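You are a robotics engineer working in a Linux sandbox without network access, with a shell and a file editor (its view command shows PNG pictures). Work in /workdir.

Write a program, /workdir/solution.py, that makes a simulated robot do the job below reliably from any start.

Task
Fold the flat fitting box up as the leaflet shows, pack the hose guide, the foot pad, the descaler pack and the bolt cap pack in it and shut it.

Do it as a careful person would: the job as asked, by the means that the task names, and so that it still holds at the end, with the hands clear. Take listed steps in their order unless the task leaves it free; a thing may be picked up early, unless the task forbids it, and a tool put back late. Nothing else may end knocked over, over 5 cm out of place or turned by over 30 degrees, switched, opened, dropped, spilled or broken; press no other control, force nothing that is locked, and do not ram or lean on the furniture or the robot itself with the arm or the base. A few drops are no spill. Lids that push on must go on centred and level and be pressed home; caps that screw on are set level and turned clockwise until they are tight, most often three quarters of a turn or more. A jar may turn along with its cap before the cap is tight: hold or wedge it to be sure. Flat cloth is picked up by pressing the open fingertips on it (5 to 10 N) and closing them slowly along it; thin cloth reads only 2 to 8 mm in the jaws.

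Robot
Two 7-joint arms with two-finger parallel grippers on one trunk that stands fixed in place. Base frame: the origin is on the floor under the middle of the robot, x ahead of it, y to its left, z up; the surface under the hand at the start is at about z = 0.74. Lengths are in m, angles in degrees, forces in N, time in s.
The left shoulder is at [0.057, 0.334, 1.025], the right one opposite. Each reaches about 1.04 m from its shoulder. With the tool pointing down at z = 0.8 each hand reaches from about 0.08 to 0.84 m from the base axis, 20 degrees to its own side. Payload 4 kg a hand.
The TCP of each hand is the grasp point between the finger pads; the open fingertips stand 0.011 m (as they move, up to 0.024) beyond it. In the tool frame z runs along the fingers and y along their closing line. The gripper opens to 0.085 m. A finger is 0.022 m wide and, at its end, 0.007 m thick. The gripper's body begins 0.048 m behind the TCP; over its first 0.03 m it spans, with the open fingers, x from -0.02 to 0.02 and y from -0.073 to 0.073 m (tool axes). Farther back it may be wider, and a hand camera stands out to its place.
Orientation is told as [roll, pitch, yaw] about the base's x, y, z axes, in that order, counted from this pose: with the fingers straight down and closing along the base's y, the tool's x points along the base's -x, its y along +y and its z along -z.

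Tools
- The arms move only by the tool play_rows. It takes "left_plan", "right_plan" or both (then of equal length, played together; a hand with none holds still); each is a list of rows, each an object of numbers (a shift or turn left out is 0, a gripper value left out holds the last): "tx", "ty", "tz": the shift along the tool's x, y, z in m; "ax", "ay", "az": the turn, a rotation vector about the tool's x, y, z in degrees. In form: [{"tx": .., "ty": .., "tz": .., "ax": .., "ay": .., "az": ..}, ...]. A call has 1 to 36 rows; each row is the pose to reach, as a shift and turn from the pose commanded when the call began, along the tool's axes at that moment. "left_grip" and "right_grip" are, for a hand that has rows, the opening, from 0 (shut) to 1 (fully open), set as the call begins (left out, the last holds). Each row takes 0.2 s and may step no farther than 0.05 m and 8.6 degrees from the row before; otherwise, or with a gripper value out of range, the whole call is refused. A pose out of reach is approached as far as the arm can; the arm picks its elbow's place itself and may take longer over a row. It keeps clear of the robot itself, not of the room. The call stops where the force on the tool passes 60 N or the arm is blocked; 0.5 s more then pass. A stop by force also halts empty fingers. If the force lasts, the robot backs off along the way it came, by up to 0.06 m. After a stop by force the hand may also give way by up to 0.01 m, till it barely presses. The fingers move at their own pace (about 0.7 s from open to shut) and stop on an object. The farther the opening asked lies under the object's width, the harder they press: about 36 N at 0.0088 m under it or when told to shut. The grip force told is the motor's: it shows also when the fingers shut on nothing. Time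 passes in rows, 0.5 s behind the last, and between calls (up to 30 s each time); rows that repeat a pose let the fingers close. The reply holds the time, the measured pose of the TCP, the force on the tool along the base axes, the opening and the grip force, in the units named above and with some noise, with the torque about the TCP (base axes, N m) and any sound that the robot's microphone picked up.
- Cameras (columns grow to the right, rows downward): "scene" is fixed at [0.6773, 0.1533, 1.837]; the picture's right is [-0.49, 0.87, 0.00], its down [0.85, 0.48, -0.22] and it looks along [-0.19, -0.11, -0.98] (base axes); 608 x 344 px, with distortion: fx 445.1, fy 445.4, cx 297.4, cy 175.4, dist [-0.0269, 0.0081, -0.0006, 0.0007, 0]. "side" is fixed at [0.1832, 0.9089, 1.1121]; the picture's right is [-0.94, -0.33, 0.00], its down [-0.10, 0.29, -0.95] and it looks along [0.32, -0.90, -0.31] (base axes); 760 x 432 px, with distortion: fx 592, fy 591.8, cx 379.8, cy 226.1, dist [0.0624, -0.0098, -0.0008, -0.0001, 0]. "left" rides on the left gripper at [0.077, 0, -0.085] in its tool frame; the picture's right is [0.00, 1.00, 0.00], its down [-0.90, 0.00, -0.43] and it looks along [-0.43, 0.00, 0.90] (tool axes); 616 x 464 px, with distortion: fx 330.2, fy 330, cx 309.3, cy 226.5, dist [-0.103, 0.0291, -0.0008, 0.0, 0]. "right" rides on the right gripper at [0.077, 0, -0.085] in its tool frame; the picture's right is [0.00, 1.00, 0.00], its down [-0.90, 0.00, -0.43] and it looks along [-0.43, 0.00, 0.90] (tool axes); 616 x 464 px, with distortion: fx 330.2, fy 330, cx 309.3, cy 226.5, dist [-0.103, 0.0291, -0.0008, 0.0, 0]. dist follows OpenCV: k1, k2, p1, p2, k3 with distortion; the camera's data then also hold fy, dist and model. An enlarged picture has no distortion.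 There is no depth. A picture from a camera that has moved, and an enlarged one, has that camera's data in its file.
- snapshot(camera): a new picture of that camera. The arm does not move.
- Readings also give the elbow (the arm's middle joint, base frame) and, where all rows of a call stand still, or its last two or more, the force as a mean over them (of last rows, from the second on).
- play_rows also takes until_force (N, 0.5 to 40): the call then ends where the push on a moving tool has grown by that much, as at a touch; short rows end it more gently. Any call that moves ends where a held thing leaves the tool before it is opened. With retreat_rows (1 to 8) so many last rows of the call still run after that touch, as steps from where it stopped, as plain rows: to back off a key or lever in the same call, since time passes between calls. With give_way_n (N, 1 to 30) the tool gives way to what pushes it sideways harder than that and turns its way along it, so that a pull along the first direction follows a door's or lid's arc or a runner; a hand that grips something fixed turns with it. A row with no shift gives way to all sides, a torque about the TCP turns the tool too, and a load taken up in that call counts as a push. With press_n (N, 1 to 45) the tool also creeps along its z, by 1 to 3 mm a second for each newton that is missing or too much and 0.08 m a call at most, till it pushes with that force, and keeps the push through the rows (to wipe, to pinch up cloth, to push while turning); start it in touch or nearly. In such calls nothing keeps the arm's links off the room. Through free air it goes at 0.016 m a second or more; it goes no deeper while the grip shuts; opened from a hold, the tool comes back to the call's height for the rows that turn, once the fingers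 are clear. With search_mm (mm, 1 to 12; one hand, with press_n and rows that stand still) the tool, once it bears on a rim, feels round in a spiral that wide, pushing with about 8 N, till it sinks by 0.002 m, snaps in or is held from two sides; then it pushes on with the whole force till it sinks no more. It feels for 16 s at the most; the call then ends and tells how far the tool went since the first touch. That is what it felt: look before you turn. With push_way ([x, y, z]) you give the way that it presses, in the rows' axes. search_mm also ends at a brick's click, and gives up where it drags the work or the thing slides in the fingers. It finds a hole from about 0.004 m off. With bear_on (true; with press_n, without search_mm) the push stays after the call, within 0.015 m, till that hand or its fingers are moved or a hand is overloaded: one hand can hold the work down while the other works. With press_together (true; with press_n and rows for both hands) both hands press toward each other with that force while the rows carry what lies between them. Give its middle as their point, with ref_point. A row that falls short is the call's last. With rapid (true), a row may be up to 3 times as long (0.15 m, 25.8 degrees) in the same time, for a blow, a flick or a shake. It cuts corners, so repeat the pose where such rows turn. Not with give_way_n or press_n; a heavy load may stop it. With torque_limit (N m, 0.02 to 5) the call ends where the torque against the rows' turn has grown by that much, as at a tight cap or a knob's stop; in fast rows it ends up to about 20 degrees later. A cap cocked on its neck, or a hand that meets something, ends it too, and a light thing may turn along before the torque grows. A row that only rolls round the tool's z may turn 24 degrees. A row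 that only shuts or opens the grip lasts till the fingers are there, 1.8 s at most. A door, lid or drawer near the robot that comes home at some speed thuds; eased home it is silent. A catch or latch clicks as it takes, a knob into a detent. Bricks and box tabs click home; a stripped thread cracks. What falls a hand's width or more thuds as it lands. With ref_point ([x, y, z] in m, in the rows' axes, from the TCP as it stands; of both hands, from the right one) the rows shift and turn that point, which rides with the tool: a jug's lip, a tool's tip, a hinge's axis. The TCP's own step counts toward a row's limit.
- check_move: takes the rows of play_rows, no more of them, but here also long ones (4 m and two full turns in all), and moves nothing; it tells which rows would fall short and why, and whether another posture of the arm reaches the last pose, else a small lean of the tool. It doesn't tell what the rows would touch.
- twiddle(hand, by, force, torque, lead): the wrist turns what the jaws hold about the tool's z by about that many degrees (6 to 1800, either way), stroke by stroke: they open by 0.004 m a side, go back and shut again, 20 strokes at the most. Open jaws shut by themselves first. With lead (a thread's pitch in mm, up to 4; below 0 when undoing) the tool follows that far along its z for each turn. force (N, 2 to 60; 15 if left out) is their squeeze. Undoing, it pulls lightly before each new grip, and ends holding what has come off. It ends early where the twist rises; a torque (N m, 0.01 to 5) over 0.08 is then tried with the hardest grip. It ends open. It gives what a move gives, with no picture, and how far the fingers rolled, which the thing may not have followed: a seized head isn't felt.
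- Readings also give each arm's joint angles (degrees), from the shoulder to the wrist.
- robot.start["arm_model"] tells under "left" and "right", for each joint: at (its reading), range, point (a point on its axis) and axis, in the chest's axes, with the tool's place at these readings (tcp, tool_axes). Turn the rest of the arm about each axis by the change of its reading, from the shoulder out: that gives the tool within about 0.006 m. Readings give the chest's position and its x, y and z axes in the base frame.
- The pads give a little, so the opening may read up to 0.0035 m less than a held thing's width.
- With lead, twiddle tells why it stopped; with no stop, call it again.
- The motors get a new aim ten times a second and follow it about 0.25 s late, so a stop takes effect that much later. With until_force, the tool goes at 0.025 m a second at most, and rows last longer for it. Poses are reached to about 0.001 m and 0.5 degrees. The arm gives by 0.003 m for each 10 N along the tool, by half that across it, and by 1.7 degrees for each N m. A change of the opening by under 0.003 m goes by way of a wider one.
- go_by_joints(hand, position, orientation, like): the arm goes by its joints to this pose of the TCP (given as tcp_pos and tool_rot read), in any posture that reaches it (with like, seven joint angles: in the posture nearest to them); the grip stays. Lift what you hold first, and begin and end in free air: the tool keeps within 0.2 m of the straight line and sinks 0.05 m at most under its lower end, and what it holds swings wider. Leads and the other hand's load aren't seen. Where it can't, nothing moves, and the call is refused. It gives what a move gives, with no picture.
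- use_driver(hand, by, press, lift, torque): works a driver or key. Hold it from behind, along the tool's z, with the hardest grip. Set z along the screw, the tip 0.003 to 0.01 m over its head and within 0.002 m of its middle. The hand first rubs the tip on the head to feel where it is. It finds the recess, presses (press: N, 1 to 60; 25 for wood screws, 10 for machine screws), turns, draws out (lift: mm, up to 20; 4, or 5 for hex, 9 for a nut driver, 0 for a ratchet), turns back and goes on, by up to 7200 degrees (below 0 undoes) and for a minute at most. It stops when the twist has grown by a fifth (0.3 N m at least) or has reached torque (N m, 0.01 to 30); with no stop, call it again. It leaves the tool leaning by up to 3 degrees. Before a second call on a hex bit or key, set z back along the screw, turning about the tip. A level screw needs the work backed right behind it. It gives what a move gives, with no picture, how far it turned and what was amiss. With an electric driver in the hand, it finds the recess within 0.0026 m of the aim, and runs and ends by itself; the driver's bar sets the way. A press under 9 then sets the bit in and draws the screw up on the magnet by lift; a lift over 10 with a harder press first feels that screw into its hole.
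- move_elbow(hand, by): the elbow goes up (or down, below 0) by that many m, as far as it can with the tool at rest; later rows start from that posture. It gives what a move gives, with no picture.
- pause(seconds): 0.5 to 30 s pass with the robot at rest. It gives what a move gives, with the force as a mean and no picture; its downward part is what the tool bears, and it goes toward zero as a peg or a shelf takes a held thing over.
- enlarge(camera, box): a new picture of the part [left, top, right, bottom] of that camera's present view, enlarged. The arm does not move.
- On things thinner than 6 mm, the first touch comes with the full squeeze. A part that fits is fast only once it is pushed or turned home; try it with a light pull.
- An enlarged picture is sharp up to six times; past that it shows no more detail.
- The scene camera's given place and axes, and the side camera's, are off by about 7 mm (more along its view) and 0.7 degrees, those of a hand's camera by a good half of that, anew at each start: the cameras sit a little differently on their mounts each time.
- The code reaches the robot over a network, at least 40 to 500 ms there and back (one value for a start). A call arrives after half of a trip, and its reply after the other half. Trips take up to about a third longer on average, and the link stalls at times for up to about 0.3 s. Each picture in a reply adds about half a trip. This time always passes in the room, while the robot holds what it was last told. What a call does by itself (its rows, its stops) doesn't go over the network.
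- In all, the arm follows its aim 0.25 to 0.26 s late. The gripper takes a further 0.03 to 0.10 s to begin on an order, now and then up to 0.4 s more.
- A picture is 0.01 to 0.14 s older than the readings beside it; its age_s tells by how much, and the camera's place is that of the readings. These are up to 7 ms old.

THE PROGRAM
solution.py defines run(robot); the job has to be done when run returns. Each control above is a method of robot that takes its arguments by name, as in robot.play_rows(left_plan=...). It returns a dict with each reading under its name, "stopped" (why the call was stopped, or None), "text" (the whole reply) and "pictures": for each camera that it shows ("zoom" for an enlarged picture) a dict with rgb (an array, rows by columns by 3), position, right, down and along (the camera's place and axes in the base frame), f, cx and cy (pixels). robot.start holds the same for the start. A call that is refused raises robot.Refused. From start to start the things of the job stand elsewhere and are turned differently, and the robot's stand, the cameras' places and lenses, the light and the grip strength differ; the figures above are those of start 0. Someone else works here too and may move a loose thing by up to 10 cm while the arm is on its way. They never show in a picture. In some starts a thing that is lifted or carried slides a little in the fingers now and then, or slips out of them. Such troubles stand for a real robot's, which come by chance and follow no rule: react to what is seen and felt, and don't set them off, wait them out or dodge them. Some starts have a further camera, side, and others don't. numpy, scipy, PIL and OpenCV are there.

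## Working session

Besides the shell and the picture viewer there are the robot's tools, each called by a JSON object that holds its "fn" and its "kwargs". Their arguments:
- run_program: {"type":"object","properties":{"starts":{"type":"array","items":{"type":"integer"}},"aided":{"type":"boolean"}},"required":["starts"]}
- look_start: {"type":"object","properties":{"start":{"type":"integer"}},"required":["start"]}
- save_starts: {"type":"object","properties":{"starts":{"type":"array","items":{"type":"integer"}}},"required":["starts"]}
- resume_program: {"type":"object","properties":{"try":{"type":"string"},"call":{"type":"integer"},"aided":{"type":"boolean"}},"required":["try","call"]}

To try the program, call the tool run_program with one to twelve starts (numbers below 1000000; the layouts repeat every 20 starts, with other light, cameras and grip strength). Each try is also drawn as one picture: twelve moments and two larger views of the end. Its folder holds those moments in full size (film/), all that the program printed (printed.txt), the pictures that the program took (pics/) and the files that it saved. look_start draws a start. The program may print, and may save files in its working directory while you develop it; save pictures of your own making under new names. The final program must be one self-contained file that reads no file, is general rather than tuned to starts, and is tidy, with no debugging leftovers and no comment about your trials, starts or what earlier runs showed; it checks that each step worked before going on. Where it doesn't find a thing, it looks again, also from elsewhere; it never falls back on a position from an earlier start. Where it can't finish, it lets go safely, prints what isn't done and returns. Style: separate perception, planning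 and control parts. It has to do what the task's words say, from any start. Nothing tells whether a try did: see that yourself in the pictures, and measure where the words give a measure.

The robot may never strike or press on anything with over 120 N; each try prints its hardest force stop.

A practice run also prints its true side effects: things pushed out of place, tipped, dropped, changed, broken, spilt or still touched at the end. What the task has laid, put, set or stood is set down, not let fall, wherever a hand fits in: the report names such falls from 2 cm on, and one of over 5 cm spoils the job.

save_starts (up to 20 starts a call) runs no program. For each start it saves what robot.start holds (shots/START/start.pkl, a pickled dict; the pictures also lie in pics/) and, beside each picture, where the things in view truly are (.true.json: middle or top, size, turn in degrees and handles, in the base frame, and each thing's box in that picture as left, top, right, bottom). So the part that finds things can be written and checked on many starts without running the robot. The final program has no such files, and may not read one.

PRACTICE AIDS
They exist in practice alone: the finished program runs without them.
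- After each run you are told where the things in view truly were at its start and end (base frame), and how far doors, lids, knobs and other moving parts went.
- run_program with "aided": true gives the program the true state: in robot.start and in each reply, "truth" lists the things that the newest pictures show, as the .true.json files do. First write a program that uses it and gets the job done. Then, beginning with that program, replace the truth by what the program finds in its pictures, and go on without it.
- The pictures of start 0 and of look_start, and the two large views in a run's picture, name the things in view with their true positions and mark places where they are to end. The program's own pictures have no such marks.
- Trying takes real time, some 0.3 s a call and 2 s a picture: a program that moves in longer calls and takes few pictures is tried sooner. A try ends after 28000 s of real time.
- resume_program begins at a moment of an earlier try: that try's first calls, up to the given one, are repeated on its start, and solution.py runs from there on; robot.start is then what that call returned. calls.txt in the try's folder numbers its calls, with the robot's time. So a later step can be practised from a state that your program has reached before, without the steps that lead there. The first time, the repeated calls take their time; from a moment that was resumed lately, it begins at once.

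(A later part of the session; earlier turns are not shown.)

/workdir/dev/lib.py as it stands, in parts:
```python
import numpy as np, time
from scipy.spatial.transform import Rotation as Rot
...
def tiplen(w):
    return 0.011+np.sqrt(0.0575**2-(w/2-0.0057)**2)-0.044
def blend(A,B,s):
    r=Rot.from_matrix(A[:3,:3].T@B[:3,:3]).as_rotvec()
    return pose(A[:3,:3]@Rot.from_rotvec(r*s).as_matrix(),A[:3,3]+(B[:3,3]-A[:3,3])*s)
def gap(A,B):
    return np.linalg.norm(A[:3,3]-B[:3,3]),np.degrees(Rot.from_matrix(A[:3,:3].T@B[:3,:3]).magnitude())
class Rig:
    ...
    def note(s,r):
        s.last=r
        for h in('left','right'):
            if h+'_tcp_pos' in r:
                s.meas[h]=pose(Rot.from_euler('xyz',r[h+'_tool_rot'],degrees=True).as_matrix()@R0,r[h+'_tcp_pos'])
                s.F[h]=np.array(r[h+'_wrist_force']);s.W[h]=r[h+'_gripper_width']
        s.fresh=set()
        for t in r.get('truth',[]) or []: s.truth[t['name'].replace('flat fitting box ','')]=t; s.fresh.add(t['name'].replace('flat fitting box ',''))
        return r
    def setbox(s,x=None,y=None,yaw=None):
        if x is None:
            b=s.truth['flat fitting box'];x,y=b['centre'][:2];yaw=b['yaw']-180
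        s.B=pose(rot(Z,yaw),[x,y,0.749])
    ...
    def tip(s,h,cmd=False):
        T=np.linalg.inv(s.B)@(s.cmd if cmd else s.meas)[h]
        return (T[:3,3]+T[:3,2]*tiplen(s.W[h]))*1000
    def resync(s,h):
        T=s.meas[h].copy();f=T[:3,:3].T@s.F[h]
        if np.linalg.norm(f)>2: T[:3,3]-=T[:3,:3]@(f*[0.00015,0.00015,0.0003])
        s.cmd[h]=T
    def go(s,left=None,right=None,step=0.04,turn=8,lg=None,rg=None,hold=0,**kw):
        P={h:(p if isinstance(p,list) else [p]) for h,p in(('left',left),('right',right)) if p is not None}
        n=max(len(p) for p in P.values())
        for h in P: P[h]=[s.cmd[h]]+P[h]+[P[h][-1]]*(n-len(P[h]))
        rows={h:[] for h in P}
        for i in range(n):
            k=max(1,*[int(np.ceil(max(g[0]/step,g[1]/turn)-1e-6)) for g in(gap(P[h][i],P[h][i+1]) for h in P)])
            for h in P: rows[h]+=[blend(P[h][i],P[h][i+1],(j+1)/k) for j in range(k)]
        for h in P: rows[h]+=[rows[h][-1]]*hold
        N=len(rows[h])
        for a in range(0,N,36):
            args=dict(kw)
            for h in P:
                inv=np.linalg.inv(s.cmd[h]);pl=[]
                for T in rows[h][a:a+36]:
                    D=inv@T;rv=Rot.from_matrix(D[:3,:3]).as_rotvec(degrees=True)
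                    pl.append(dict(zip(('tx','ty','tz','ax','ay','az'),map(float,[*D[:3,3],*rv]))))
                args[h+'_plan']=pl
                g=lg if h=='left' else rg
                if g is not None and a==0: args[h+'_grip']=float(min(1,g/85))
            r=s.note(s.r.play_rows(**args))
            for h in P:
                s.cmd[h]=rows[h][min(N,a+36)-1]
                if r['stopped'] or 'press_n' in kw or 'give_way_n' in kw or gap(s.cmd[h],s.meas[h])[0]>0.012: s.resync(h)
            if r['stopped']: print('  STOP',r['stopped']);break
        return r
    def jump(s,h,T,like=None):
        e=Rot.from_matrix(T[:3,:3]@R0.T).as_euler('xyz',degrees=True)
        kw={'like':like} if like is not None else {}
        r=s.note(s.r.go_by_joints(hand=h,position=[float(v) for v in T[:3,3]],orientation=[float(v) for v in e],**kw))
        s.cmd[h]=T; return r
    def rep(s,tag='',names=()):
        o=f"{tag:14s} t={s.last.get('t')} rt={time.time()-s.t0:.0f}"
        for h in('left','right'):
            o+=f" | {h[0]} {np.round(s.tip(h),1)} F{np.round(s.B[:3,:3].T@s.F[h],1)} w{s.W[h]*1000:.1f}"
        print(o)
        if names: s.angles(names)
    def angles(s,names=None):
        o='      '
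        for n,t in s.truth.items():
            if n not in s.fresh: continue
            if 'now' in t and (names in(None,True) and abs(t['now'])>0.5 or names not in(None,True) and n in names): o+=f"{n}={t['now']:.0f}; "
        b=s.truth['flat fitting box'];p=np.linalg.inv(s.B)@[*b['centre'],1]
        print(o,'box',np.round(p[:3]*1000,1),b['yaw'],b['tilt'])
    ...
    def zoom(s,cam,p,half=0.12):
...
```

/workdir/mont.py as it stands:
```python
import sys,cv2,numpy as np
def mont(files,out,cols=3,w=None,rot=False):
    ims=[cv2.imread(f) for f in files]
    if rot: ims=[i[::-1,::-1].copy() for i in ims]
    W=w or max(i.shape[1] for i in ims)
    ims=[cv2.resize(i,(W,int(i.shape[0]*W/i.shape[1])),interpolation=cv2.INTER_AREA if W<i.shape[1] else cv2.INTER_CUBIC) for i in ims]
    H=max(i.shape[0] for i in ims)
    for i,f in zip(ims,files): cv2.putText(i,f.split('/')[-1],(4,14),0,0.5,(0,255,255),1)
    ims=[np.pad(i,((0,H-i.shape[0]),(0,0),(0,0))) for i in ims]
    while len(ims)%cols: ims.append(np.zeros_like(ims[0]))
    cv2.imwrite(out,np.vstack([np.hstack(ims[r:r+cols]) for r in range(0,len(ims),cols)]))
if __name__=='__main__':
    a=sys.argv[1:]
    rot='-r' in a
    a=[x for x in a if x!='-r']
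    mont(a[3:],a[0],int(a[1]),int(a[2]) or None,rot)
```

{"fn": "run_program", "kwargs": {"starts": [0], "aided": true}}

```text
start 0: the program ran to its end; ended at 25 s after 19 calls; force stops 0; side effects: fitbox is still touched; picture: runs/004_start0/film.png
truly, at the start (base frame, m): flat fitting box middle [0.544, 0.112, 0.75], turned -177.0 degrees; hose guide middle [0.635, 0.36, 0.757], turned -113.0 degrees; flat fitting box inside top [0.544, 0.11, 0.752], turned -177.0 degrees; foot pad middle [0.516, 0.437, 0.757], turned 99.0 degrees; descaler pack middle [0.615, -0.373, 0.757], turned -59.0 degrees; bolt cap pack middle [0.46, -0.355, 0.757], turned 102.0 degrees; flat fitting box inner wall middle [0.535, 0.279, 0.75], turned to -0.0 degrees (shut 90.0, open 0.0); flat fitting box wall top middle [0.537, 0.25, 0.75], turned to -0.0 degrees (shut 90.0, open 0.0); flat fitting box right front ear middle [0.423, 0.213, 0.75], turned to -0.0 degrees (shut 90.0, open 0.0); flat fitting box front wall middle [0.538, 0.22, 0.75], turned to -0.0 degrees (shut 90.0, open 0.0); flat fitting box right side middle [0.428, 0.106, 0.75], turned to -0.0 degrees (shut 90.0, open 0.0); flat fitting box left front ear middle [0.654, 0.225, 0.75], turned to -0.0 degrees (shut 90.0, open 0.0); flat fitting box right lid wing middle [0.45, -0.108, 0.75], turned to 0.0 degrees (shut 90.0, open 0.0); flat fitting box left side middle [0.659, 0.118, 0.75], turned to -0.0 degrees (shut 90.0, open 0.0); flat fitting box lid flap middle [0.56, -0.197, 0.75], turned to 0.0 degrees (shut 90.0, open 0.0); flat fitting box lid middle [0.555, -0.099, 0.75], turned to 0.0 degrees (shut 90.0, open 0.0)
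truly, at the end (base frame, m): flat fitting box middle [0.545, 0.11, 0.75], turned -177.0 degrees; hose guide middle [0.635, 0.36, 0.757], turned -113.0 degrees; flat fitting box inside top [0.545, 0.108, 0.752], turned -177.0 degrees; foot pad middle [0.516, 0.437, 0.757], turned 99.0 degrees; descaler pack middle [0.615, -0.373, 0.757], turned -59.0 degrees; bolt cap pack middle [0.46, -0.355, 0.757], turned 102.0 degrees; flat fitting box right side middle [0.43, 0.104, 0.75], turned to 0.0 degrees (shut 90.0, open 0.0); flat fitting box front wall middle [0.54, 0.218, 0.75], turned to 0.0 degrees (shut 90.0, open 0.0); flat fitting box left side middle [0.661, 0.115, 0.75], turned to 0.0 degrees (shut 90.0, open 0.0); flat fitting box right back ear middle [0.436, -0.004, 0.751], turned to 0.0 degrees (shut 90.0, open 0.0); flat fitting box wall top middle [0.538, 0.248, 0.751], turned to -0.0 degrees (shut 90.0, open 0.0); flat fitting box left front ear middle [0.655, 0.223, 0.75], turned to 0.0 degrees (shut 90.0, open 0.0); fitting box kit board middle [0.637, 0.048, 0.744], turned -87.0 degrees; flat fitting box inner wall middle [0.537, 0.277, 0.751], turned to -0.0 degrees (shut 90.0, open 0.0); flat fitting box back wall middle [0.551, 0.001, 0.75], turned to 0.0 degrees (shut 90.0, open 0.0); flat fitting box right front ear middle [0.425, 0.211, 0.751], turned to 0.0 degrees (shut 90.0, open 0.0)
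truly, parts that move: flat fitting box inner wall turns from 90 (shut) to 0 (open) degrees: -0 at the start, -0 to -0 on the way, -0 at the end; flat fitting box wall top turns from 90 (shut) to 0 (open) degrees: -0 at the start, -0 to -0 on the way, -0 at the end; flat fitting box right front ear turns from 90 (shut) to 0 (open) degrees: -0 at the start, -0 to -0 on the way, 0 at the end; flat fitting box front wall turns from 90 (shut) to 0 (open) degrees: -0 at the start, -0 to -0 on the way, 0 at the end; flat fitting box right side turns from 90 (shut) to 0 (open) degrees: -0 at the start, -0 to -0 on the way, 0 at the end; flat fitting box left front ear turns from 90 (shut) to 0 (open) degrees: -0 at the start, -0 to -0 on the way, 0 at the end; flat fitting box right lid wing turns from 90 (shut) to 0 (open) degrees: 0 at the start, 0 to 0 on the way, 0 at the end; flat fitting box left side turns from 90 (shut) to 0 (open) degrees: -0 at the start, -0 to -0 on the way, 0 at the end
9, -0.01]
left_gripper_width: 0.0
left_finger_force: 27.3
left_joint angles: [-25.3, 65.9, -59.3, 92.3, 43.6, 41.9, 136.5]
left_elbow: [0.4028, 0.5009, 1.2042]
right_tcp_pos: [0.3805, 0.0727, 0.773]
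right_tool_rot: [0.1, 0.0, 3.0]
right_wrist_force: [-0.5, 0.0, -0.6]
right_mean force: [0.01, 0.08, 0.31]
right_ft_torque: [0.01, 0.02, -0.01]
right_gripper_width: 0.0
right_finger_force: 27.6
right_joint angles: [29.6, 53.1, -37.8, 90.7, 39.6, 50.1, 100.6]
right_elbow: [0.3533, -0.1704, 1.2761]
left joints allow a turn about the tool's z of: [50.0, -360.0]
chest position: [-0.0003, -0.0, 1.0249]
chest axes: [[1.0, 0.0, 0.0004], [0.0, 1.0, 0.0], [-0.0004, 0.0, 1.0]]
  STOP stopped in row 5 (right hand): the force on the tool changed by as much as was asked; the commanded pose now lies on the row's line, as far along as the tool got
edge           t=10.9 rt=15 | l [30.7 22.8  3. ] F[-3.5  4.8 14.1] w0.0 | r [-161.7  -30.2   -0.5] F[-0.3  0.1 -0.6] w0.0
a3             t=12.3 rt=17 | l [30.7 22.8  3. ] F[-2.1  5.  15.8] w0.0 | r [-161.1  -29.9    3.8] F[-0.1 -0.8 -0.4] w0.0
       box [ 0.9 -2.   1. ] -177.0 0
a6             t=13.5 rt=18 | l [30.7 22.7  3. ] F[-2.2  4.3 15.3] w0.0 | r [-160.6  -30.6    6.6] F[ 0.8 -0.7 -0.2] w0.0
       box [ 0.9 -2.   1. ] -177.0 0
a10            t=14.9 rt=20 | l [30.8 22.7  3. ] F[-1.8  4.  15.3] w0.0 | r [-160.9  -30.7   10.4] F[ 0.9  0.3 -0.2] w0.0
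       box [ 0.9 -2.   1. ] -177.0 0
       box [ 0.9 -2.   1. ] -177.0 0
a15            t=16.4 rt=23 | l [30.8 22.6  3. ] F[-1.7  4.7 14.5] w0.0 | r [-159.   -30.5   14.3] F[-0.1  0.7 -0.5] w0.0
       box [ 0.9 -2.   1. ] -177.0 0
a20            t=17.8 rt=26 | l [30.8 22.6  3. ] F[-3.2  3.8 15.6] w0.0 | r [-158.   -29.9   19.3] F[-0.7 -0.5 -0.3] w0.0
       box [ 0.9 -2.   1. ] -177.0 0
a30            t=19.6 rt=28 | l [30.9 22.4  3. ] F[-2.3  4.7 14.5] w0.0 | r [-153.7  -30.5   27. ] F[-0.1  0.4  0.4] w0.0
       box [ 0.9 -2.   1. ] -177.0 0
       box [ 0.9 -2.   1. ] -177.0 0
a40            t=21.5 rt=31 | l [30.9 22.3  3. ] F[-2.2  4.  14.9] w0.0 | r [-148.8  -30.6   35.3] F[ 0.1  0.4 -0.3] w0.0
       box [ 0.9 -2.   1. ] -177.0 0
a50            t=23.3 rt=34 | l [30.9 22.3  3. ] F[-2.4  3.8 14.9] w0.0 | r [-143.   -30.4   41.4] F[0.  0.2 0.2] w0.0
       box [ 0.9 -2.   1. ] -177.0 0
a60            t=25.1 rt=37 | l [31.  22.4  3.2] F[-1.6  4.4 14.8] w0.0 | r [-135.5  -30.    46.9] F[ 0.2 -1.2  0.4] w0.0
       box [ 0.9 -2.   1. ] -177.0 0
       box [ 0.9 -2.   1. ] -177.0 0
```

```bash
cd /workdir; grep -v -E '^(left_|right_|chest|t:)' runs/004_start0/printed.txt | head -20 | cut -c1-600; sed -n 1,24p runs/004_start0/printed.txt | cut -c1-200; ls runs/004_start0/pics; cd runs/004_start0/pics;  python3 /workdir/mont.py /workdir/pics/m.png 2 0 *zoom.png
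```

```text
left joints allow a turn about the tool's z of: [60.0, -360.0]
right joints allow a turn about the tool's z of: [350.0, -90.0]
above          t=2.4 rt=2 | l [29.6 30.3 99.3] F[ 0.3 -0.3  0. ] w0.0 | r [-165.3  -30.2   99.8] F[ 0.1 -0.  -0.2] w0.0
near           t=3.7 rt=5 | l [28.9 29.6 14.6] F[ 0.3 -0.3  0. ] w0.0 | r [-167.5  -29.3    9.8] F[ 0.4  2.  -0.5] w0.0
  STOP stopped in row 8 (right hand): the force on the tool changed by as much as was asked; the commanded pose now lies on the row's line, as far along as the tool got
touch          t=5.9 rt=7 | l [29.  29.8 14.7] F[-1. -0.  0.] w0.0 | r [-165.5  -29.6   -0.2] F[-0.  -0.4  0.6] w0.0
right joints allow a turn about the tool's z of: [350.0, -90.0]
stopped in row 8 (right hand): the force on the tool changed by as much as was asked; the commanded pose now lies on the row's line, as far along as the tool got
up             t=6.7 rt=9 | l [29.  29.9 14.7] F[-0.6  0.3 -0.1] w0.0 | r [-165.1  -30.9   -0.3] F[ 0.6 -0.1 -0.4] w0.0
bear           t=9.3 rt=13 | l [30.5 22.9  3. ] F[-4.3  5.3 15. ] w0.0 | r [-165.3  -30.6   -0.2] F[-0.5  0.  -0.6] w0.0
left joints allow a turn about the tool's z of: [50.0, -360.0]
  STOP stopped in row 5 (right hand): the force on the tool changed by as much as was asked; the commanded pose now lies on the row's line, as far along as the tool got
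edge           t=10.9 rt=15 | l [30.7 22.8  3. ] F[-3.5  4.8 14.1] w0.0 | r [-161.7  -30.2   -0.5] F[-0.3  0.1 -0.6] w0.0
a3             t=12.3 rt=17 | l [30.7 22.8  3. ] F[-2.1  5.  15.8] w0.0 | r [-161.1  -29.9    3.8] F[-0.1 -0.8 -0.4] w0.0
       box [ 0.9 -2.   1. ] -177.0 0
a6             t=13.5 rt=18 | l [30.7 22.7  3. ] F[-2.2  4.3 15.3] w0.0 | r [-160.6  -30.6    6.6] F[ 0.8 -0.7 -0.2] w0.0
       box [ 0.9 -2.   1. ] -177.0 0
a10            t=14.9 rt=20 | l [30.8 22.7  3. ] F[-1.8  4.  15.3] w0.0 | r [-160.9  -30.7   10.4] F[ 0.9  0.3 -0.2] w0.0
       box [ 0.9 -2.   1. ] -177.0 0
       box [ 0.9 -2.   1. ] -177.0 0
t: 2.4
left_tcp_pos: [0.5715, 0.154, 0.8703]
left_tool_rot: [-24.8, 0.0, 2.8]
left_wrist_force: [0.3, -0.3, 0.0]
left_ft_torque: [0.05, 0.02, -0.02]
left_gripper_width: 0.0
left_finger_force: 27.8
left_joint angles: [-28.6, 58.7, -67.0, 89.1, 36.9, 52.9, 138.3]
left_elbow: [0.3687, 0.5111, 1.2472]
right_tcp_pos: [0.3805, 0.0734, 0.873]
right_tool_rot: [-0.5, 0.0, 3.1]
right_wrist_force: [0.1, 0.0, -0.2]
right_ft_torque: [0.04, 0.03, 0.02]
right_gripper_width: 0.0
right_finger_force: 27.7
right_joint angles: [27.5, 45.3, -43.1, 85.3, 33.3, 63.1, 105.4]
right_elbow: [0.3253, -0.1994, 1.3239]
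left joints allow a turn about the tool's z of: [60.0, -360.0]
right joints allow a turn about the tool's z of: [350.0, -90.0]
chest position: [0.0, -0.0001, 1.0249]
chest axes: [[1.0, 0.0, 0.0], [0.0, 1.0, 0.0001], [0.0, -0.0001, 1.0]] dict_keys(['stopped', 'text', 't', 'left_tcp_pos', 'left_tool_rot', 'left_wrist_force', 'left_ft_torque', 'left_gripper_width', '
above          t=2.4 rt=2 | l [29.6 30.3 99.3] F[ 0.3 -0.3  0. ] w0.0 | r [-165.3  -30.2   99.8] F[ 0.1 -0.  -0.2] w0.0
near           t=3.7 rt=5 | l [28.9 29.6 14.6] F[ 0.3 -0.3  0. ] w0.0 | r [-167.5  -29.3    9.8] F[ 0.4  2.  -0.5] w0.0
  STOP stopped in row 8 (right hand): the force on the tool changed by as much as was asked; the commanded pose now lies on the row's line, as far along as the tool got
000_left.json
000_left.png
000_right.json
000_right.png
000_scene.json
000_scene.png
000_side.json
000_side.png
002_zoom.json
002_zoom.png
013_zoom.json
013_zoom.png
018_zoom.json
018_zoom.png
023_zoom.json
023_zoom.png
```

View /workdir/pics/m.png

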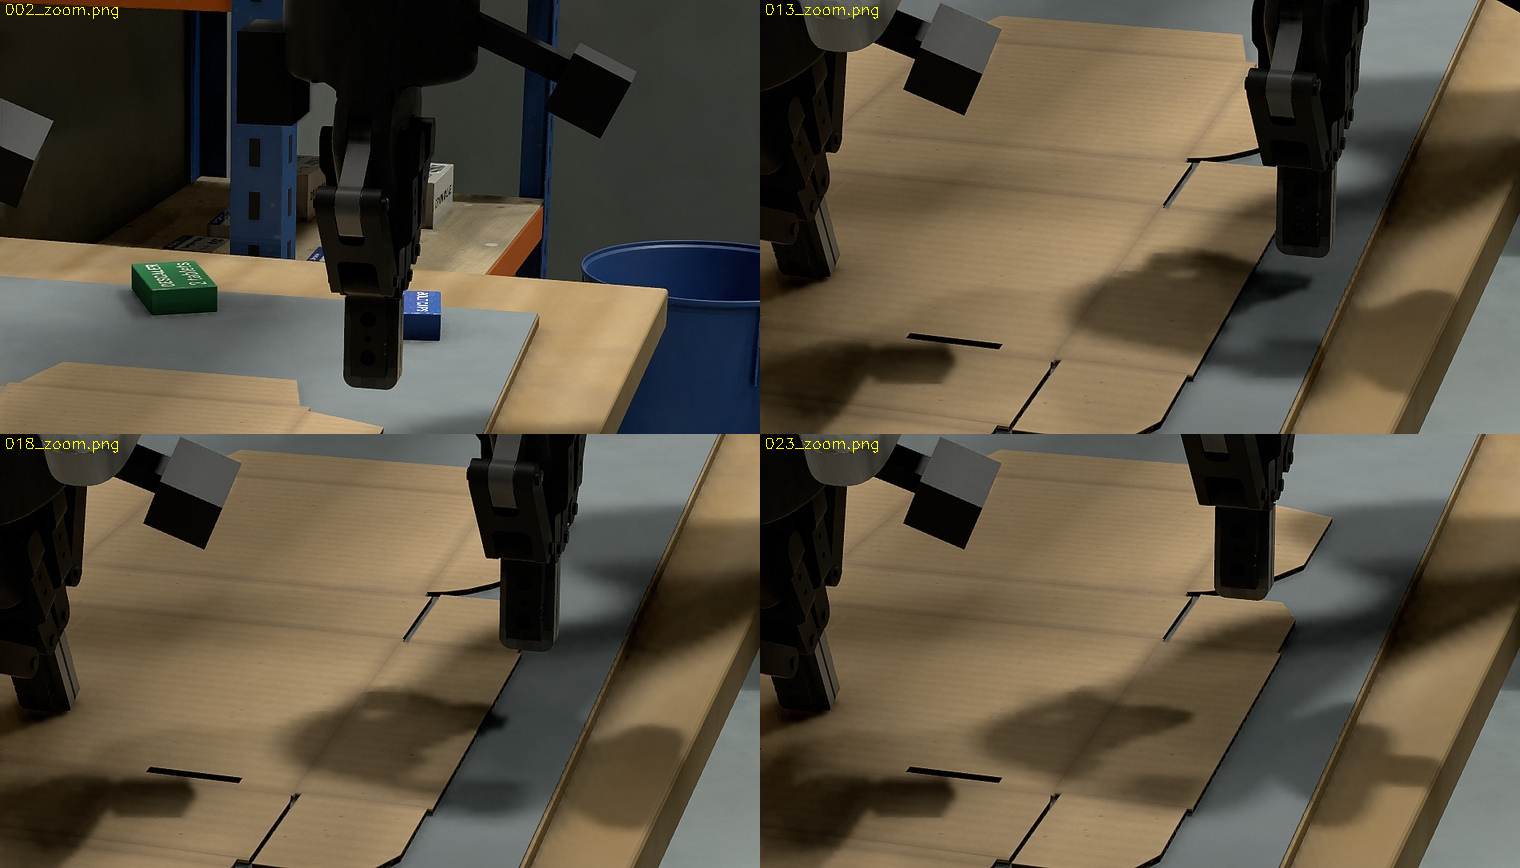

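```bash
cd /workdir; python3 - <<'EOF'
s=open('dev/lib.py').read()
s=s.replace("""            for h in P:
                s.cmd[h]=rows[h][min(N,a+36)-1]
                if r['stopped'] or 'press_n' in kw or 'give_way_n' in kw or gap(s.cmd[h],s.meas[h])[0]>0.012: s.resync(h)
            if r['stopped']: print('  STOP',r['stopped']);break""","""            for h in P:
                prev=s.cmd[h];s.cmd[h]=rows[h][min(N,a+36)-1]
                if r['stopped'] and "on the row's line" in r['stopped']:
                    k=int(re.search(r'row (\\d+)',r['stopped']).group(1))-1+a
                    A=rows[h][k-1] if k>a else prev;Bq=rows[h][k];d=Bq[:3,3]-A[:3,3]
                    q=(s.meas[h][:3,3]-A[:3,3])@d/max(d@d,1e-12) if d@d>1e-9 else 1
                    s.cmd[h]=blend(A,Bq,q)
                elif r['stopped'] or 'give_way_n' in kw or gap(s.cmd[h],s.meas[h])[0]>0.012 and 'press_n' not in kw: s.resync(h)
                elif 'press_n' in kw:
                    C=s.cmd[h].copy();s.resync(h);w=prev[:3,:3]@np.array(kw.get('push_way',[0,0,1.]))
                    C[:3,3]+=w*((s.cmd[h][:3,3]-C[:3,3])@w);s.cmd[h]=C
            if r['stopped']: print('  STOP',r['stopped'][:90]);break""")
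s=s.replace("import numpy as np, time","import numpy as np, time, re")
s=s.replace("    def jump(s","""    def way(s,h,d):
        return [float(v) for v in s.cmd[h][:3,:3].T@s.B[:3,:3]@np.array(d,float)]
    def by(s,h,d,T=None):
        T=(s.cmd[h] if T is None else T).copy();T[:3,3]+=s.B[:3,:3]@np.array(d,float)/1000;return T
    def bear(s,h,n=15,rows=6,d=(0,0,-1)):
        return s.go(**{h:[s.cmd[h]]*rows},press_n=n,bear_on=True,push_way=s.way(h,d))
    def jump(s""")
s=s.replace("s.F[h]=np.array(r[h+'_wrist_force'])","s.F[h]=np.array(r.get(h+'_mean force',r[h+'_wrist_force']))")
open('dev/lib.py','w').write(s)
EOF
cat > dev/e1.py <<'EOF'
def run(robot):
    g=Rig(robot);g.setbox()
    r=g.go(left=g.T([30,30,60],roll=-25),right=g.T([-165,-30,60],pitch=-0),lg=0,rg=0)
    r=g.go(left=g.T([30,30,9],roll=-25),right=g.T([-160,-30,6]),step=0.02,hold=2);g.rep('near')
    g.bear('left');g.rep('bear')
    g.go(right=g.T([-160,-30,1]),hold=3);g.rep('low')
    r=g.go(right=g.T([-145,-30,1]),step=0.001,until_force=4);g.rep('edge')
    u0=g.tip('right')[0]
    g.go(right=g.by('right',[0.7,0,0]),hold=3);g.rep('load')
    for a in (3,6,10,15,20,30,40,50,60):
        A=np.radians(a)
        g.go(right=g.T([u0+53*(1-np.cos(A))+0.7,-30,1+53*np.sin(A)]),step=0.003,hold=2);g.rep(f'a{a}',True)
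        if a in(10,30,60): g.zoom('side',[-100,0,20],0.15);g.angles()
EOF
cat dev/lib.py dev/e1.py > solution.py
```

```text
(no output)
```

{"fn": "run_program", "kwargs": {"starts": [0], "aided": true}}

```text
start 0: the program ran to its end; ended at 26 s after 18 calls; force stops 0; side effects: fitbox is still touched; picture: runs/005_start0/film.png
truly, at the start (base frame, m): flat fitting box middle [0.544, 0.112, 0.75], turned -177.0 degrees; hose guide middle [0.635, 0.36, 0.757], turned -113.0 degrees; flat fitting box inside top [0.544, 0.11, 0.752], turned -177.0 degrees; foot pad middle [0.516, 0.437, 0.757], turned 99.0 degrees; descaler pack middle [0.615, -0.373, 0.757], turned -59.0 degrees; bolt cap pack middle [0.46, -0.355, 0.757], turned 102.0 degrees; flat fitting box inner wall middle [0.535, 0.279, 0.75], turned to -0.0 degrees (shut 90.0, open 0.0); flat fitting box wall top middle [0.537, 0.25, 0.75], turned to -0.0 degrees (shut 90.0, open 0.0); flat fitting box right front ear middle [0.423, 0.213, 0.75], turned to -0.0 degrees (shut 90.0, open 0.0); flat fitting box front wall middle [0.538, 0.22, 0.75], turned to -0.0 degrees (shut 90.0, open 0.0); flat fitting box right side middle [0.428, 0.106, 0.75], turned to -0.0 degrees (shut 90.0, open 0.0); flat fitting box left front ear middle [0.654, 0.225, 0.75], turned to -0.0 degrees (shut 90.0, open 0.0); flat fitting box right lid wing middle [0.45, -0.108, 0.75], turned to 0.0 degrees (shut 90.0, open 0.0); flat fitting box left side middle [0.659, 0.118, 0.75], turned to -0.0 degrees (shut 90.0, open 0.0); flat fitting box lid flap middle [0.56, -0.197, 0.75], turned to 0.0 degrees (shut 90.0, open 0.0); flat fitting box lid middle [0.555, -0.099, 0.75], turned to 0.0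 degrees (shut 90.0, open 0.0)
truly, at the end (base frame, m): flat fitting box middle [0.545, 0.111, 0.75], turned -177.0 degrees; hose guide middle [0.635, 0.36, 0.757], turned -113.0 degrees; flat fitting box inside top [0.545, 0.109, 0.752], turned -177.0 degrees; foot pad middle [0.516, 0.437, 0.757], turned 99.0 degrees; descaler pack middle [0.615, -0.373, 0.757], turned -59.0 degrees; bolt cap pack middle [0.46, -0.355, 0.757], turned 102.0 degrees; flat fitting box right side middle [0.43, 0.105, 0.751], turned to 0.0 degrees (shut 90.0, open 0.0); flat fitting box front wall middle [0.539, 0.219, 0.75], turned to 0.0 degrees (shut 90.0, open 0.0); flat fitting box left side middle [0.661, 0.117, 0.75], turned to 0.0 degrees (shut 90.0, open 0.0); flat fitting box wall top middle [0.538, 0.249, 0.75], turned to -0.0 degrees (shut 90.0, open 0.0); flat fitting box right back ear middle [0.436, -0.003, 0.751], turned to 0.0 degrees (shut 90.0, open 0.0); flat fitting box left front ear middle [0.655, 0.225, 0.75], turned to 0.0 degrees (shut 90.0, open 0.0); fitting box kit board middle [0.637, 0.048, 0.744], turned -87.0 degrees; flat fitting box inner wall middle [0.536, 0.278, 0.751], turned to -0.0 degrees (shut 90.0, open 0.0); flat fitting box right front ear middle [0.424, 0.212, 0.751], turned to 0.0 degrees (shut 90.0, open 0.0); flat fitting box back wall middle [0.551, 0.003, 0.75], turned to 0.0 degrees (shut 90.0, open 0.0)
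truly, parts that move: flat fitting box inner wall turns from 90 (shut) to 0 (open) degrees: -0 at the start, -0 to -0 on the way, -0 at the end; flat fitting box wall top turns from 90 (shut) to 0 (open) degrees: -0 at the start, -0 to -0 on the way, -0 at the end; flat fitting box right front ear turns from 90 (shut) to 0 (open) degrees: -0 at the start, -0 to -0 on the way, 0 at the end; flat fitting box front wall turns from 90 (shut) to 0 (open) degrees: -0 at the start, -0 to -0 on the way, 0 at the end; flat fitting box right side turns from 90 (shut) to 0 (open) degrees: -0 at the start, -0 to -0 on the way, 0 at the end; flat fitting box left front ear turns from 90 (shut) to 0 (open) degrees: -0 at the start, -0 to -0 on the way, 0 at the end; flat fitting box right lid wing turns from 90 (shut) to 0 (open) degrees: 0 at the start, 0 to 0 on the way, 0 at the end; flat fitting box left side turns from 90 (shut) to 0 (open) degrees: -0 at the start, -0 to -0 on the way, 0 at the end
near           t=4.2 rt=3 | l [29.3 29.   8.9] F[-0.  -0.1 -0.2] w0.0 | r [-161.3  -29.4    6.6] F[ 0.  -0.2 -0.6] w0.0
bear           t=6.0 rt=5 | l [29.5 30.   3.2] F[-2.3  2.6 11.6] w0.0 | r [-161.5  -29.3    6.8] F[ 0.2 -0.   0. ] w0.0
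low            t=7.4 rt=7 | l [29.6 30.   3.2] F[-2.7  3.1 14.9] w0.0 | r [-162.1  -29.6    2. ] F[-0.1 -0.4 -0.1] w0.0
  STOP stopped in row 12 (right hand): the force on the tool changed by as much as was asked; the
edge           t=10.3 rt=9 | l [29.9 29.8  3.1] F[-2.8  2.3 15.2] w0.0 | r [-152.4  -30.     1.1] F[-0.5 -0.8  0. ] w0.0
load           t=11.7 rt=11 | l [30.  29.8  3.1] F[-3.1  2.9 15.3] w0.0 | r [-151.9  -29.5    1.2] F[-0.3 -0.1  0.2] w0.0
a3             t=12.9 rt=12 | l [30.  29.7  3.1] F[-2.8  3.  15.1] w0.0 | r [-152.3  -30.1    4.1] F[-0.3 -0.  -0. ] w0.0
       box [ 0.9 -1.1  1. ] -177.0 0
a6             t=14.1 rt=13 | l [30.  29.7  3.1] F[-2.7  2.5 15.1] w0.0 | r [-151.5  -30.4    6.3] F[-0.2  0.4  0.2] w0.0
       box [ 0.9 -1.1  1. ] -177.0 0
a10            t=15.5 rt=14 | l [30.  29.7  3.1] F[-2.5  2.7 15.2] w0.0 | r [-151.1  -30.2   10.6] F[ 0.1 -0.2 -0.4] w0.0
       box [ 0.9 -1.1  1. ] -177.0 0
       box [ 0.9 -1.1  1. ] -177.0 0
a15            t=17.0 rt=17 | l [30.1 29.7  3.1] F[-2.7  2.7 15.3] w0.0 | r [-149.7  -30.3   14.3] F[ 0.2 -0.2 -0. ] w0.0
       box [ 0.9 -1.1  1. ] -177.0 0
a20            t=18.4 rt=18 | l [30.1 29.6  3.1] F[-2.5  2.6 15.1] w0.0 | r [-148.5  -30.4   19.2] F[-0.3 -0.2 -0.1] w0.0
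       box [ 0.9 -1.1  1. ] -177.0 0
a30            t=20.2 rt=19 | l [30.1 29.6  3.1] F[-2.4  2.7 14.8] w0.0 | r [-144.8  -29.7   26.2] F[ 0.  -0.1  0.2] w0.0
       box [ 0.9 -1.1  1. ] -177.0 0
       box [ 0.9 -1.1  1. ] -177.0 0
a40            t=22.1 rt=22 | l [30.2 29.6  3.1] F[-2.3  2.5 14.9] w0.0 | r [-140.1  -30.    35.2] F[ 0.1 -0.1 -0.1] w0.0
       box [ 0.9 -1.1  1. ] -177.0 0
a50            t=23.9 rt=24 | l [30.2 29.5  3.1] F[-2.5  2.2 15.2] w0.0 | r [-133.6  -30.    41.6] F[-0.1 -0.   0.3] w0.0
       box [ 0.9 -1.1  1. ] -177.0 0
a60            t=25.7 rt=26 | l [30.2 29.5  3.1] F[-2.   2.4 14.9] w0.0 | r [-126.   -30.3   46.6] F[ 0.3 -0.   0. ] w0.0
       box [ 0.9 -1.1  1. ] -177.0 0
       box [ 0.9 -1.1  1. ] -177.0 0
```

```bash
cd /workdir; cat >> dev/lib.py <<'EOF'
def print(*a):
    with open('log.txt','a') as f: f.write(' '.join(str(x) for x in a)+'\n')
EOF
cat > dev/e1.py <<'EOF'
def run(robot):
    g=Rig(robot);g.setbox()
    r=g.go(left=g.T([30,30,60],roll=-25),right=g.T([-165,-30,60],pitch=-0),lg=0,rg=0)
    r=g.go(left=g.T([30,30,9],roll=-25),right=g.T([-157,-30,5]),step=0.02,hold=2);g.rep('near')
    g.bear('left',25);g.rep('bear')
    g.go(right=g.T([-157,-30,0]),hold=3);g.rep('low')
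    g.go(right=[g.cmd['right']]*8,press_n=6,push_way=g.way('right',[1,0,0]));g.rep('edge')
    last=0
    for a in (3,6,10,15,20,30,40,50,60):
        A=np.radians(a)
        d=53*np.array([np.cos(last)-np.cos(A),0,np.sin(A)-np.sin(last)]);last=A
        g.go(right=g.by('right',d),step=0.002,hold=2,press_n=5,push_way=g.way('right',[1,0,0]));g.rep(f'a{a}')
        if a in(10,30,60): g.zoom('side',[-100,0,20],0.15);g.angles()
EOF
cat dev/lib.py dev/e1.py > solution.py
cat > last.sh <<'EOF'
#!/bin/bash
d=$(ls -d /workdir/runs/*/ | tail -1); echo $d; cat $d/log.txt | cut -c1-220
cd $d/pics; f=$(ls *.png | grep -v ^000_ ); [ -n "$f" ] && python3 /workdir/mont.py /workdir/pics/m.png ${1:-3} ${2:-600} $f
EOF
chmod +x last.sh
```

```text
(no output)
```

{"fn": "run_program", "kwargs": {"starts": [0], "aided": true}}

```text
start 0: the program ran to its end; ended at 25 s after 17 calls; force stops 0; side effects: fitbox is still touched; picture: runs/006_start0/film.png
truly, at the start (base frame, m): flat fitting box middle [0.544, 0.112, 0.75], turned -177.0 degrees; hose guide middle [0.635, 0.36, 0.757], turned -113.0 degrees; flat fitting box inside top [0.544, 0.11, 0.752], turned -177.0 degrees; foot pad middle [0.516, 0.437, 0.757], turned 99.0 degrees; descaler pack middle [0.615, -0.373, 0.757], turned -59.0 degrees; bolt cap pack middle [0.46, -0.355, 0.757], turned 102.0 degrees; flat fitting box inner wall middle [0.535, 0.279, 0.75], turned to -0.0 degrees (shut 90.0, open 0.0); flat fitting box wall top middle [0.537, 0.25, 0.75], turned to -0.0 degrees (shut 90.0, open 0.0); flat fitting box right front ear middle [0.423, 0.213, 0.75], turned to -0.0 degrees (shut 90.0, open 0.0); flat fitting box front wall middle [0.538, 0.22, 0.75], turned to -0.0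 degrees (shut 90.0, open 0.0); flat fitting box right side middle [0.428, 0.106, 0.75], turned to -0.0 degrees (shut 90.0, open 0.0); flat fitting box left front ear middle [0.654, 0.225, 0.75], turned to -0.0 degrees (shut 90.0, open 0.0); flat fitting box right lid wing middle [0.45, -0.108, 0.75], turned to 0.0 degrees (shut 90.0, open 0.0); flat fitting box left side middle [0.659, 0.118, 0.75], turned to -0.0 degrees (shut 90.0, open 0.0); flat fitting box lid flap middle [0.56, -0.197, 0.75], turned to 0.0 degrees (shut 90.0, open 0.0); flat fitting box lid middle [0.555, -0.099, 0.75], turned to 0.0 degrees (shut 90.0, open 0.0)
truly, at the end (base frame, m): flat fitting box middle [0.546, 0.111, 0.75], turned -177.0 degrees; hose guide middle [0.635, 0.36, 0.757], turned -113.0 degrees; flat fitting box inside top [0.546, 0.109, 0.752], turned -177.0 degrees; foot pad middle [0.516, 0.437, 0.757], turned 99.0 degrees; descaler pack middle [0.615, -0.373, 0.757], turned -59.0 degrees; bolt cap pack middle [0.46, -0.355, 0.757], turned 102.0 degrees; flat fitting box front wall middle [0.54, 0.219, 0.75], turned to 0.0 degrees (shut 90.0, open 0.0); flat fitting box left side middle [0.662, 0.117, 0.75], turned to 0.0 degrees (shut 90.0, open 0.0); flat fitting box right side middle [0.431, 0.104, 0.75], turned to 0.0 degrees (shut 90.0, open 0.0); flat fitting box wall top middle [0.539, 0.249, 0.751], turned to -0.0 degrees (shut 90.0, open 0.0); flat fitting box left front ear middle [0.656, 0.225, 0.75], turned to 0.0 degrees (shut 90.0, open 0.0); flat fitting box back wall middle [0.552, 0.003, 0.75], turned to 0.0 degrees (shut 90.0, open 0.0); flat fitting box right back ear middle [0.437, -0.003, 0.75], turned to 0.0 degrees (shut 90.0, open 0.0); fitting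 box kit board middle [0.637, 0.048, 0.744], turned -87.0 degrees; flat fitting box inner wall middle [0.537, 0.278, 0.751], turned to -0.0 degrees (shut 90.0, open 0.0); flat fitting box right front ear middle [0.425, 0.212, 0.75], turned to 0.0 degrees (shut 90.0, open 0.0)
truly, parts that move: flat fitting box inner wall turns from 90 (shut) to 0 (open) degrees: -0 at the start, -0 to -0 on the way, -0 at the end; flat fitting box wall top turns from 90 (shut) to 0 (open) degrees: -0 at the start, -0 to -0 on the way, -0 at the end; flat fitting box right front ear turns from 90 (shut) to 0 (open) degrees: -0 at the start, -0 to -0 on the way, 0 at the end; flat fitting box front wall turns from 90 (shut) to 0 (open) degrees: -0 at the start, -0 to -0 on the way, 0 at the end; flat fitting box right side turns from 90 (shut) to 0 (open) degrees: -0 at the start, -0 to 7.7 on the way, 0 at the end; flat fitting box left front ear turns from 90 (shut) to 0 (open) degrees: -0 at the start, -0 to -0 on the way, 0 at the end; flat fitting box right lid wing turns from 90 (shut) to 0 (open) degrees: 0 at the start, 0 to 0 on the way, 0 at the end; flat fitting box left side turns from 90 (shut) to 0 (open) degrees: -0 at the start, -0 to -0 on the way, 0 at the end
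```

```bash
/workdir/last.sh
```

```text
/workdir/runs/006_start0/
near           t=4.2 rt=2 | l [28.9 29.4  8.9] F[-0.  -0.1 -0.2] w0.0 | r [-158.7  -29.8    5.5] F[ 0.1 -0.2 -0.6] w0.0
bear           t=6.0 rt=4 | l [29.2 29.6  2.9] F[-4.8  3.7 17.8] w0.0 | r [-159.1  -29.8    5.8] F[ 0.2 -0.   0. ] w0.0
low            t=7.4 rt=6 | l [29.3 29.6  3. ] F[-6.9  4.5 26.6] w0.0 | r [-158.5  -29.7    1. ] F[-0.4  0.  -0. ] w0.0
edge           t=9.6 rt=10 | l [30.2 29.2  2.9] F[-6.1  4.5 26.2] w0.0 | r [-152.1  -30.2    1.1] F[-3.8 -1.   1. ] w0.0
a3             t=10.9 rt=11 | l [30.6 29.1  2.9] F[-4.7  4.1 25.8] w0.0 | r [-151.4  -30.4    2.4] F[-5.  -1.1 -0.1] w0.0
a6             t=12.3 rt=13 | l [30.8 29.1  2.8] F[-4.5  3.8 25.4] w0.0 | r [-151.   -30.7    4.6] F[-5.1 -0.3 -1.3] w0.0
a10            t=13.7 rt=15 | l [30.9 29.   2.8] F[-4.4  3.7 25.3] w0.0 | r [-150.3  -30.7    8.4] F[-4.6 -0.8 -1.4] w0.0
      right side=8;  box [ 1.9 -1.1  1. ] -177.0 0
a15            t=15.4 rt=18 | l [31.  29.   2.8] F[-4.   3.3 25.1] w0.0 | r [-142.2  -30.2   15. ] F[-0.1 -0.1  0.2] w0.0
a20            t=17.0 rt=19 | l [31.1 28.9  2.8] F[-4.   3.4 25.4] w0.0 | r [-129.8  -30.    19.4] F[-0.1 -0.1  0.2] w0.0
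a30            t=19.0 rt=20 | l [31.1 28.9  2.8] F[-3.7  3.1 25.6] w0.0 | r [-110.9  -30.3   27.4] F[0.  0.2 0. ] w0.0
       box [ 1.9 -1.1  1. ] -177.0 0
a40            t=21.1 rt=24 | l [31.2 28.8  2.8] F[-3.8  3.1 25.2] w0.0 | r [-90.5 -29.6  35.3] F[0.2 0.  0.1] w0.0
a50            t=23.1 rt=26 | l [31.3 28.8  2.8] F[-3.5  3.2 25.1] w0.0 | r [-68.3 -30.1  41.9] F[-0.3 -0.   0.1] w0.0
a60            t=25.1 rt=28 | l [31.3 28.7  2.8] F[-3.6  3.2 25.3] w0.0 | r [-46.8 -29.4  46.8] F[-0.  -0.1 -0. ] w0.0
       box [ 1.9 -1.1  1. ] -177.0 0
```

```bash
cd /workdir; cat > dev/e1.py <<'EOF'
def run(robot):
    g=Rig(robot);g.setbox()
    r=g.go(left=g.T([30,30,60],roll=-25),right=g.T([-165,-30,60],pitch=-0),lg=0,rg=0)
    r=g.go(left=g.T([30,30,9],roll=-25),right=g.T([-157,-30,5]),step=0.02,hold=2);g.rep('near')
    g.bear('left',25);g.rep('bear')
    g.go(right=g.T([-157,-30,-1]),hold=3);g.rep('low')
    g.go(right=[g.cmd['right']]*8,press_n=9,push_way=g.way('right',[1,0,0]));g.rep('edge')
    C=g.cmd['right']
    g.go(right=[g.by('right',53*np.array([1-np.cos(A),0,np.sin(A)])) for A in np.radians(np.linspace(3,30,10))],press_n=8,push_way=g.way('right',[1,0,0]));g.rep('30')
    g.zoom('side',[-100,0,20],0.15);g.angles()
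    def back():
        g.go(right=g.T([-160,-30,g.tip('right')[2]]));g.rep('back');g.zoom('side',[-100,0,20],0.15);g.angles()
    back()
EOF
cat dev/lib.py dev/e1.py > solution.py
```

```text
(no output)
```

{"fn": "run_program", "kwargs": {"starts": [0], "aided": true}}

```text
start 0: the program ran to its end; ended at 13 s after 9 calls; force stops 0; side effects: fitbox is still touched; picture: runs/007_start0/film.png
truly, at the start (base frame, m): flat fitting box middle [0.544, 0.112, 0.75], turned -177.0 degrees; hose guide middle [0.635, 0.36, 0.757], turned -113.0 degrees; flat fitting box inside top [0.544, 0.11, 0.752], turned -177.0 degrees; foot pad middle [0.516, 0.437, 0.757], turned 99.0 degrees; descaler pack middle [0.615, -0.373, 0.757], turned -59.0 degrees; bolt cap pack middle [0.46, -0.355, 0.757], turned 102.0 degrees; flat fitting box inner wall middle [0.535, 0.279, 0.75], turned to -0.0 degrees (shut 90.0, open 0.0); flat fitting box wall top middle [0.537, 0.25, 0.75], turned to -0.0 degrees (shut 90.0, open 0.0); flat fitting box right front ear middle [0.423, 0.213, 0.75], turned to -0.0 degrees (shut 90.0, open 0.0); flat fitting box front wall middle [0.538, 0.22, 0.75], turned to -0.0 degrees (shut 90.0, open 0.0); flat fitting box right side middle [0.428, 0.106, 0.75], turned to -0.0 degrees (shut 90.0, open 0.0); flat fitting box left front ear middle [0.654, 0.225, 0.75], turned to -0.0 degrees (shut 90.0, open 0.0); flat fitting box right lid wing middle [0.45, -0.108, 0.75], turned to 0.0 degrees (shut 90.0, open 0.0); flat fitting box left side middle [0.659, 0.118, 0.75], turned to -0.0 degrees (shut 90.0, open 0.0); flat fitting box lid flap middle [0.56, -0.197, 0.75], turned to 0.0 degrees (shut 90.0, open 0.0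); flat fitting box lid middle [0.555, -0.099, 0.75], turned to 0.0 degrees (shut 90.0, open 0.0)
truly, at the end (base frame, m): flat fitting box middle [0.548, 0.111, 0.75], turned -177.0 degrees; hose guide middle [0.635, 0.36, 0.757], turned -113.0 degrees; flat fitting box inside top [0.548, 0.109, 0.752], turned -177.0 degrees; foot pad middle [0.516, 0.437, 0.757], turned 99.0 degrees; descaler pack middle [0.615, -0.373, 0.757], turned -59.0 degrees; bolt cap pack middle [0.46, -0.355, 0.757], turned 102.0 degrees; flat fitting box right side middle [0.432, 0.104, 0.75], turned to 0.0 degrees (shut 90.0, open 0.0); flat fitting box front wall middle [0.541, 0.219, 0.75], turned to 0.0 degrees (shut 90.0, open 0.0); flat fitting box left side middle [0.663, 0.118, 0.75], turned to 0.1 degrees (shut 90.0, open 0.0); flat fitting box wall top middle [0.539, 0.249, 0.75], turned to -0.0 degrees (shut 90.0, open 0.0); flat fitting box right back ear middle [0.439, -0.003, 0.751], turned to 0.1 degrees (shut 90.0, open 0.0); flat fitting box left front ear middle [0.657, 0.225, 0.751], turned to 0.0 degrees (shut 90.0, open 0.0); fitting box kit board middle [0.637, 0.048, 0.744], turned -87.0 degrees; flat fitting box inner wall middle [0.538, 0.278, 0.751], turned to -0.0 degrees (shut 90.0, open 0.0); flat fitting box right front ear middle [0.426, 0.211, 0.751], turned to 0.0 degrees (shut 90.0, open 0.0); flat fitting box back wall middle [0.554, 0.003, 0.75], turned to 0.0 degrees (shut 90.0, open 0.0)
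truly, parts that move: flat fitting box inner wall turns from 90 (shut) to 0 (open) degrees: -0 at the start, -0 to -0 on the way, -0 at the end; flat fitting box wall top turns from 90 (shut) to 0 (open) degrees: -0 at the start, -0 to -0 on the way, -0 at the end; flat fitting box right front ear turns from 90 (shut) to 0 (open) degrees: -0 at the start, -0 to -0 on the way, 0 at the end; flat fitting box front wall turns from 90 (shut) to 0 (open) degrees: -0 at the start, -0 to -0 on the way, 0 at the end; flat fitting box right side turns from 90 (shut) to 0 (open) degrees: -0 at the start, -0 to -0 on the way, 0 at the end; flat fitting box left front ear turns from 90 (shut) to 0 (open) degrees: -0 at the start, -0 to -0 on the way, 0 at the end; flat fitting box right lid wing turns from 90 (shut) to 0 (open) degrees: 0 at the start, 0 to 0 on the way, 0 at the end; flat fitting box left side turns from 90 (shut) to 0 (open) degrees: -0 at the start, -0 to 0.1 on the way, 0.1 at the end
```

```bash
/workdir/last.sh
```

```text
/workdir/runs/007_start0/
near           t=4.3 rt=2 | l [29.  29.2  9. ] F[-0.2 -0.3 -0.5] w0.0 | r [-159.3  -29.3    5.8] F[ 0.3 -0.  -0.2] w0.0
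bear           t=6.1 rt=3 | l [29.3 29.6  2.9] F[-4.5  3.3 17.7] w0.0 | r [-159.6  -29.3    6.1] F[ 0.1 -0.2  0.1] w0.0
low            t=7.5 rt=5 | l [29.4 29.5  2.9] F[-6.1  4.5 24.6] w0.0 | r [-158.8  -29.8   -0.1] F[-0.1 -0.2  0.2] w0.0
edge           t=9.7 rt=7 | l [31.9 29.3  2.9] F[-3.7  3.7 24.4] w0.0 | r [-150.3  -30.1   -0.1] F[-5.7 -1.4  1.5] w0.0
30             t=12.3 rt=10 | l [33.  28.8  2.9] F[-1.6  2.9 24.2] w0.0 | r [-132.6  -29.4   26.2] F[0.  0.1 0.9] w0.0
       box [ 3.9 -1.2  1. ] -177.0 0
back           t=13.2 rt=12 | l [33.  28.8  2.9] F[-1.9  3.5 24.2] w0.0 | r [-160.   -30.8   26.7] F[ 0.7 -0.6 -0.6] w0.0
       box [ 3.9 -1.2  1. ] -177.0 0
```

```bash
cd /workdir; cat > dev/e2.py <<'EOF'
def run(robot):
    g=Rig(robot);g.setbox()
    r=g.go(left=g.T([0,40,60],roll=-25),right=g.T([0,-220,60]),lg=0,rg=0)
    r=g.go(left=g.T([0,40,7],roll=-25),step=0.02)
    g.bear('left',35);g.rep('bear')
    def probe(roll,pitch,w=0):
        T=g.T([0,-220,0],roll=roll,pitch=pitch,w=w)
        pts=np.array([[sx*11,sy*(w/2+7),tiplen(w/1000)*1000] for sx in(-1,1) for sy in(-1,1)])/1000
        low=((T[:3,:3]@pts.T).T+T[:3,3])[:,2].min()
        g.go(right=g.by('right',[0,0,(0.752-low)*1000+20],T),rg=w)
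        g.go(right=g.by('right',[0,0,-17]),step=0.01)
        g.go(right=[g.cmd['right']]*8,press_n=4,push_way=g.way('right',[0,0,-1]))
        T=g.meas['right'];low=((T[:3,:3]@pts.T).T+T[:3,3])[:,2].min()
        g.rep(f'{roll},{pitch},{w}: low {1000*(low-0.752):.2f}')
        if roll==pitch==0 and w==0:
            g.go(right=g.by('right',[0,-12,0]),step=0.001,press_n=5,push_way=g.way('right',[0,0,-1]));g.rep('slide');print(g.last['right_wrist_force'])
        g.go(right=g.by('right',[0,0,20]))
    for a in [(0,0),(0,-10),(0,-25),(0,-45),(10,0),(25,0),(45,0),(60,0),(70,0),(30,-30)]: probe(*a)
    for a in [(0,0,85),(20,0,85),(40,0,85),(0,0,50),(0,0,20)]: probe(*a)
EOF
cat dev/lib.py dev/e2.py > solution.py
```

```text
(no output)
```

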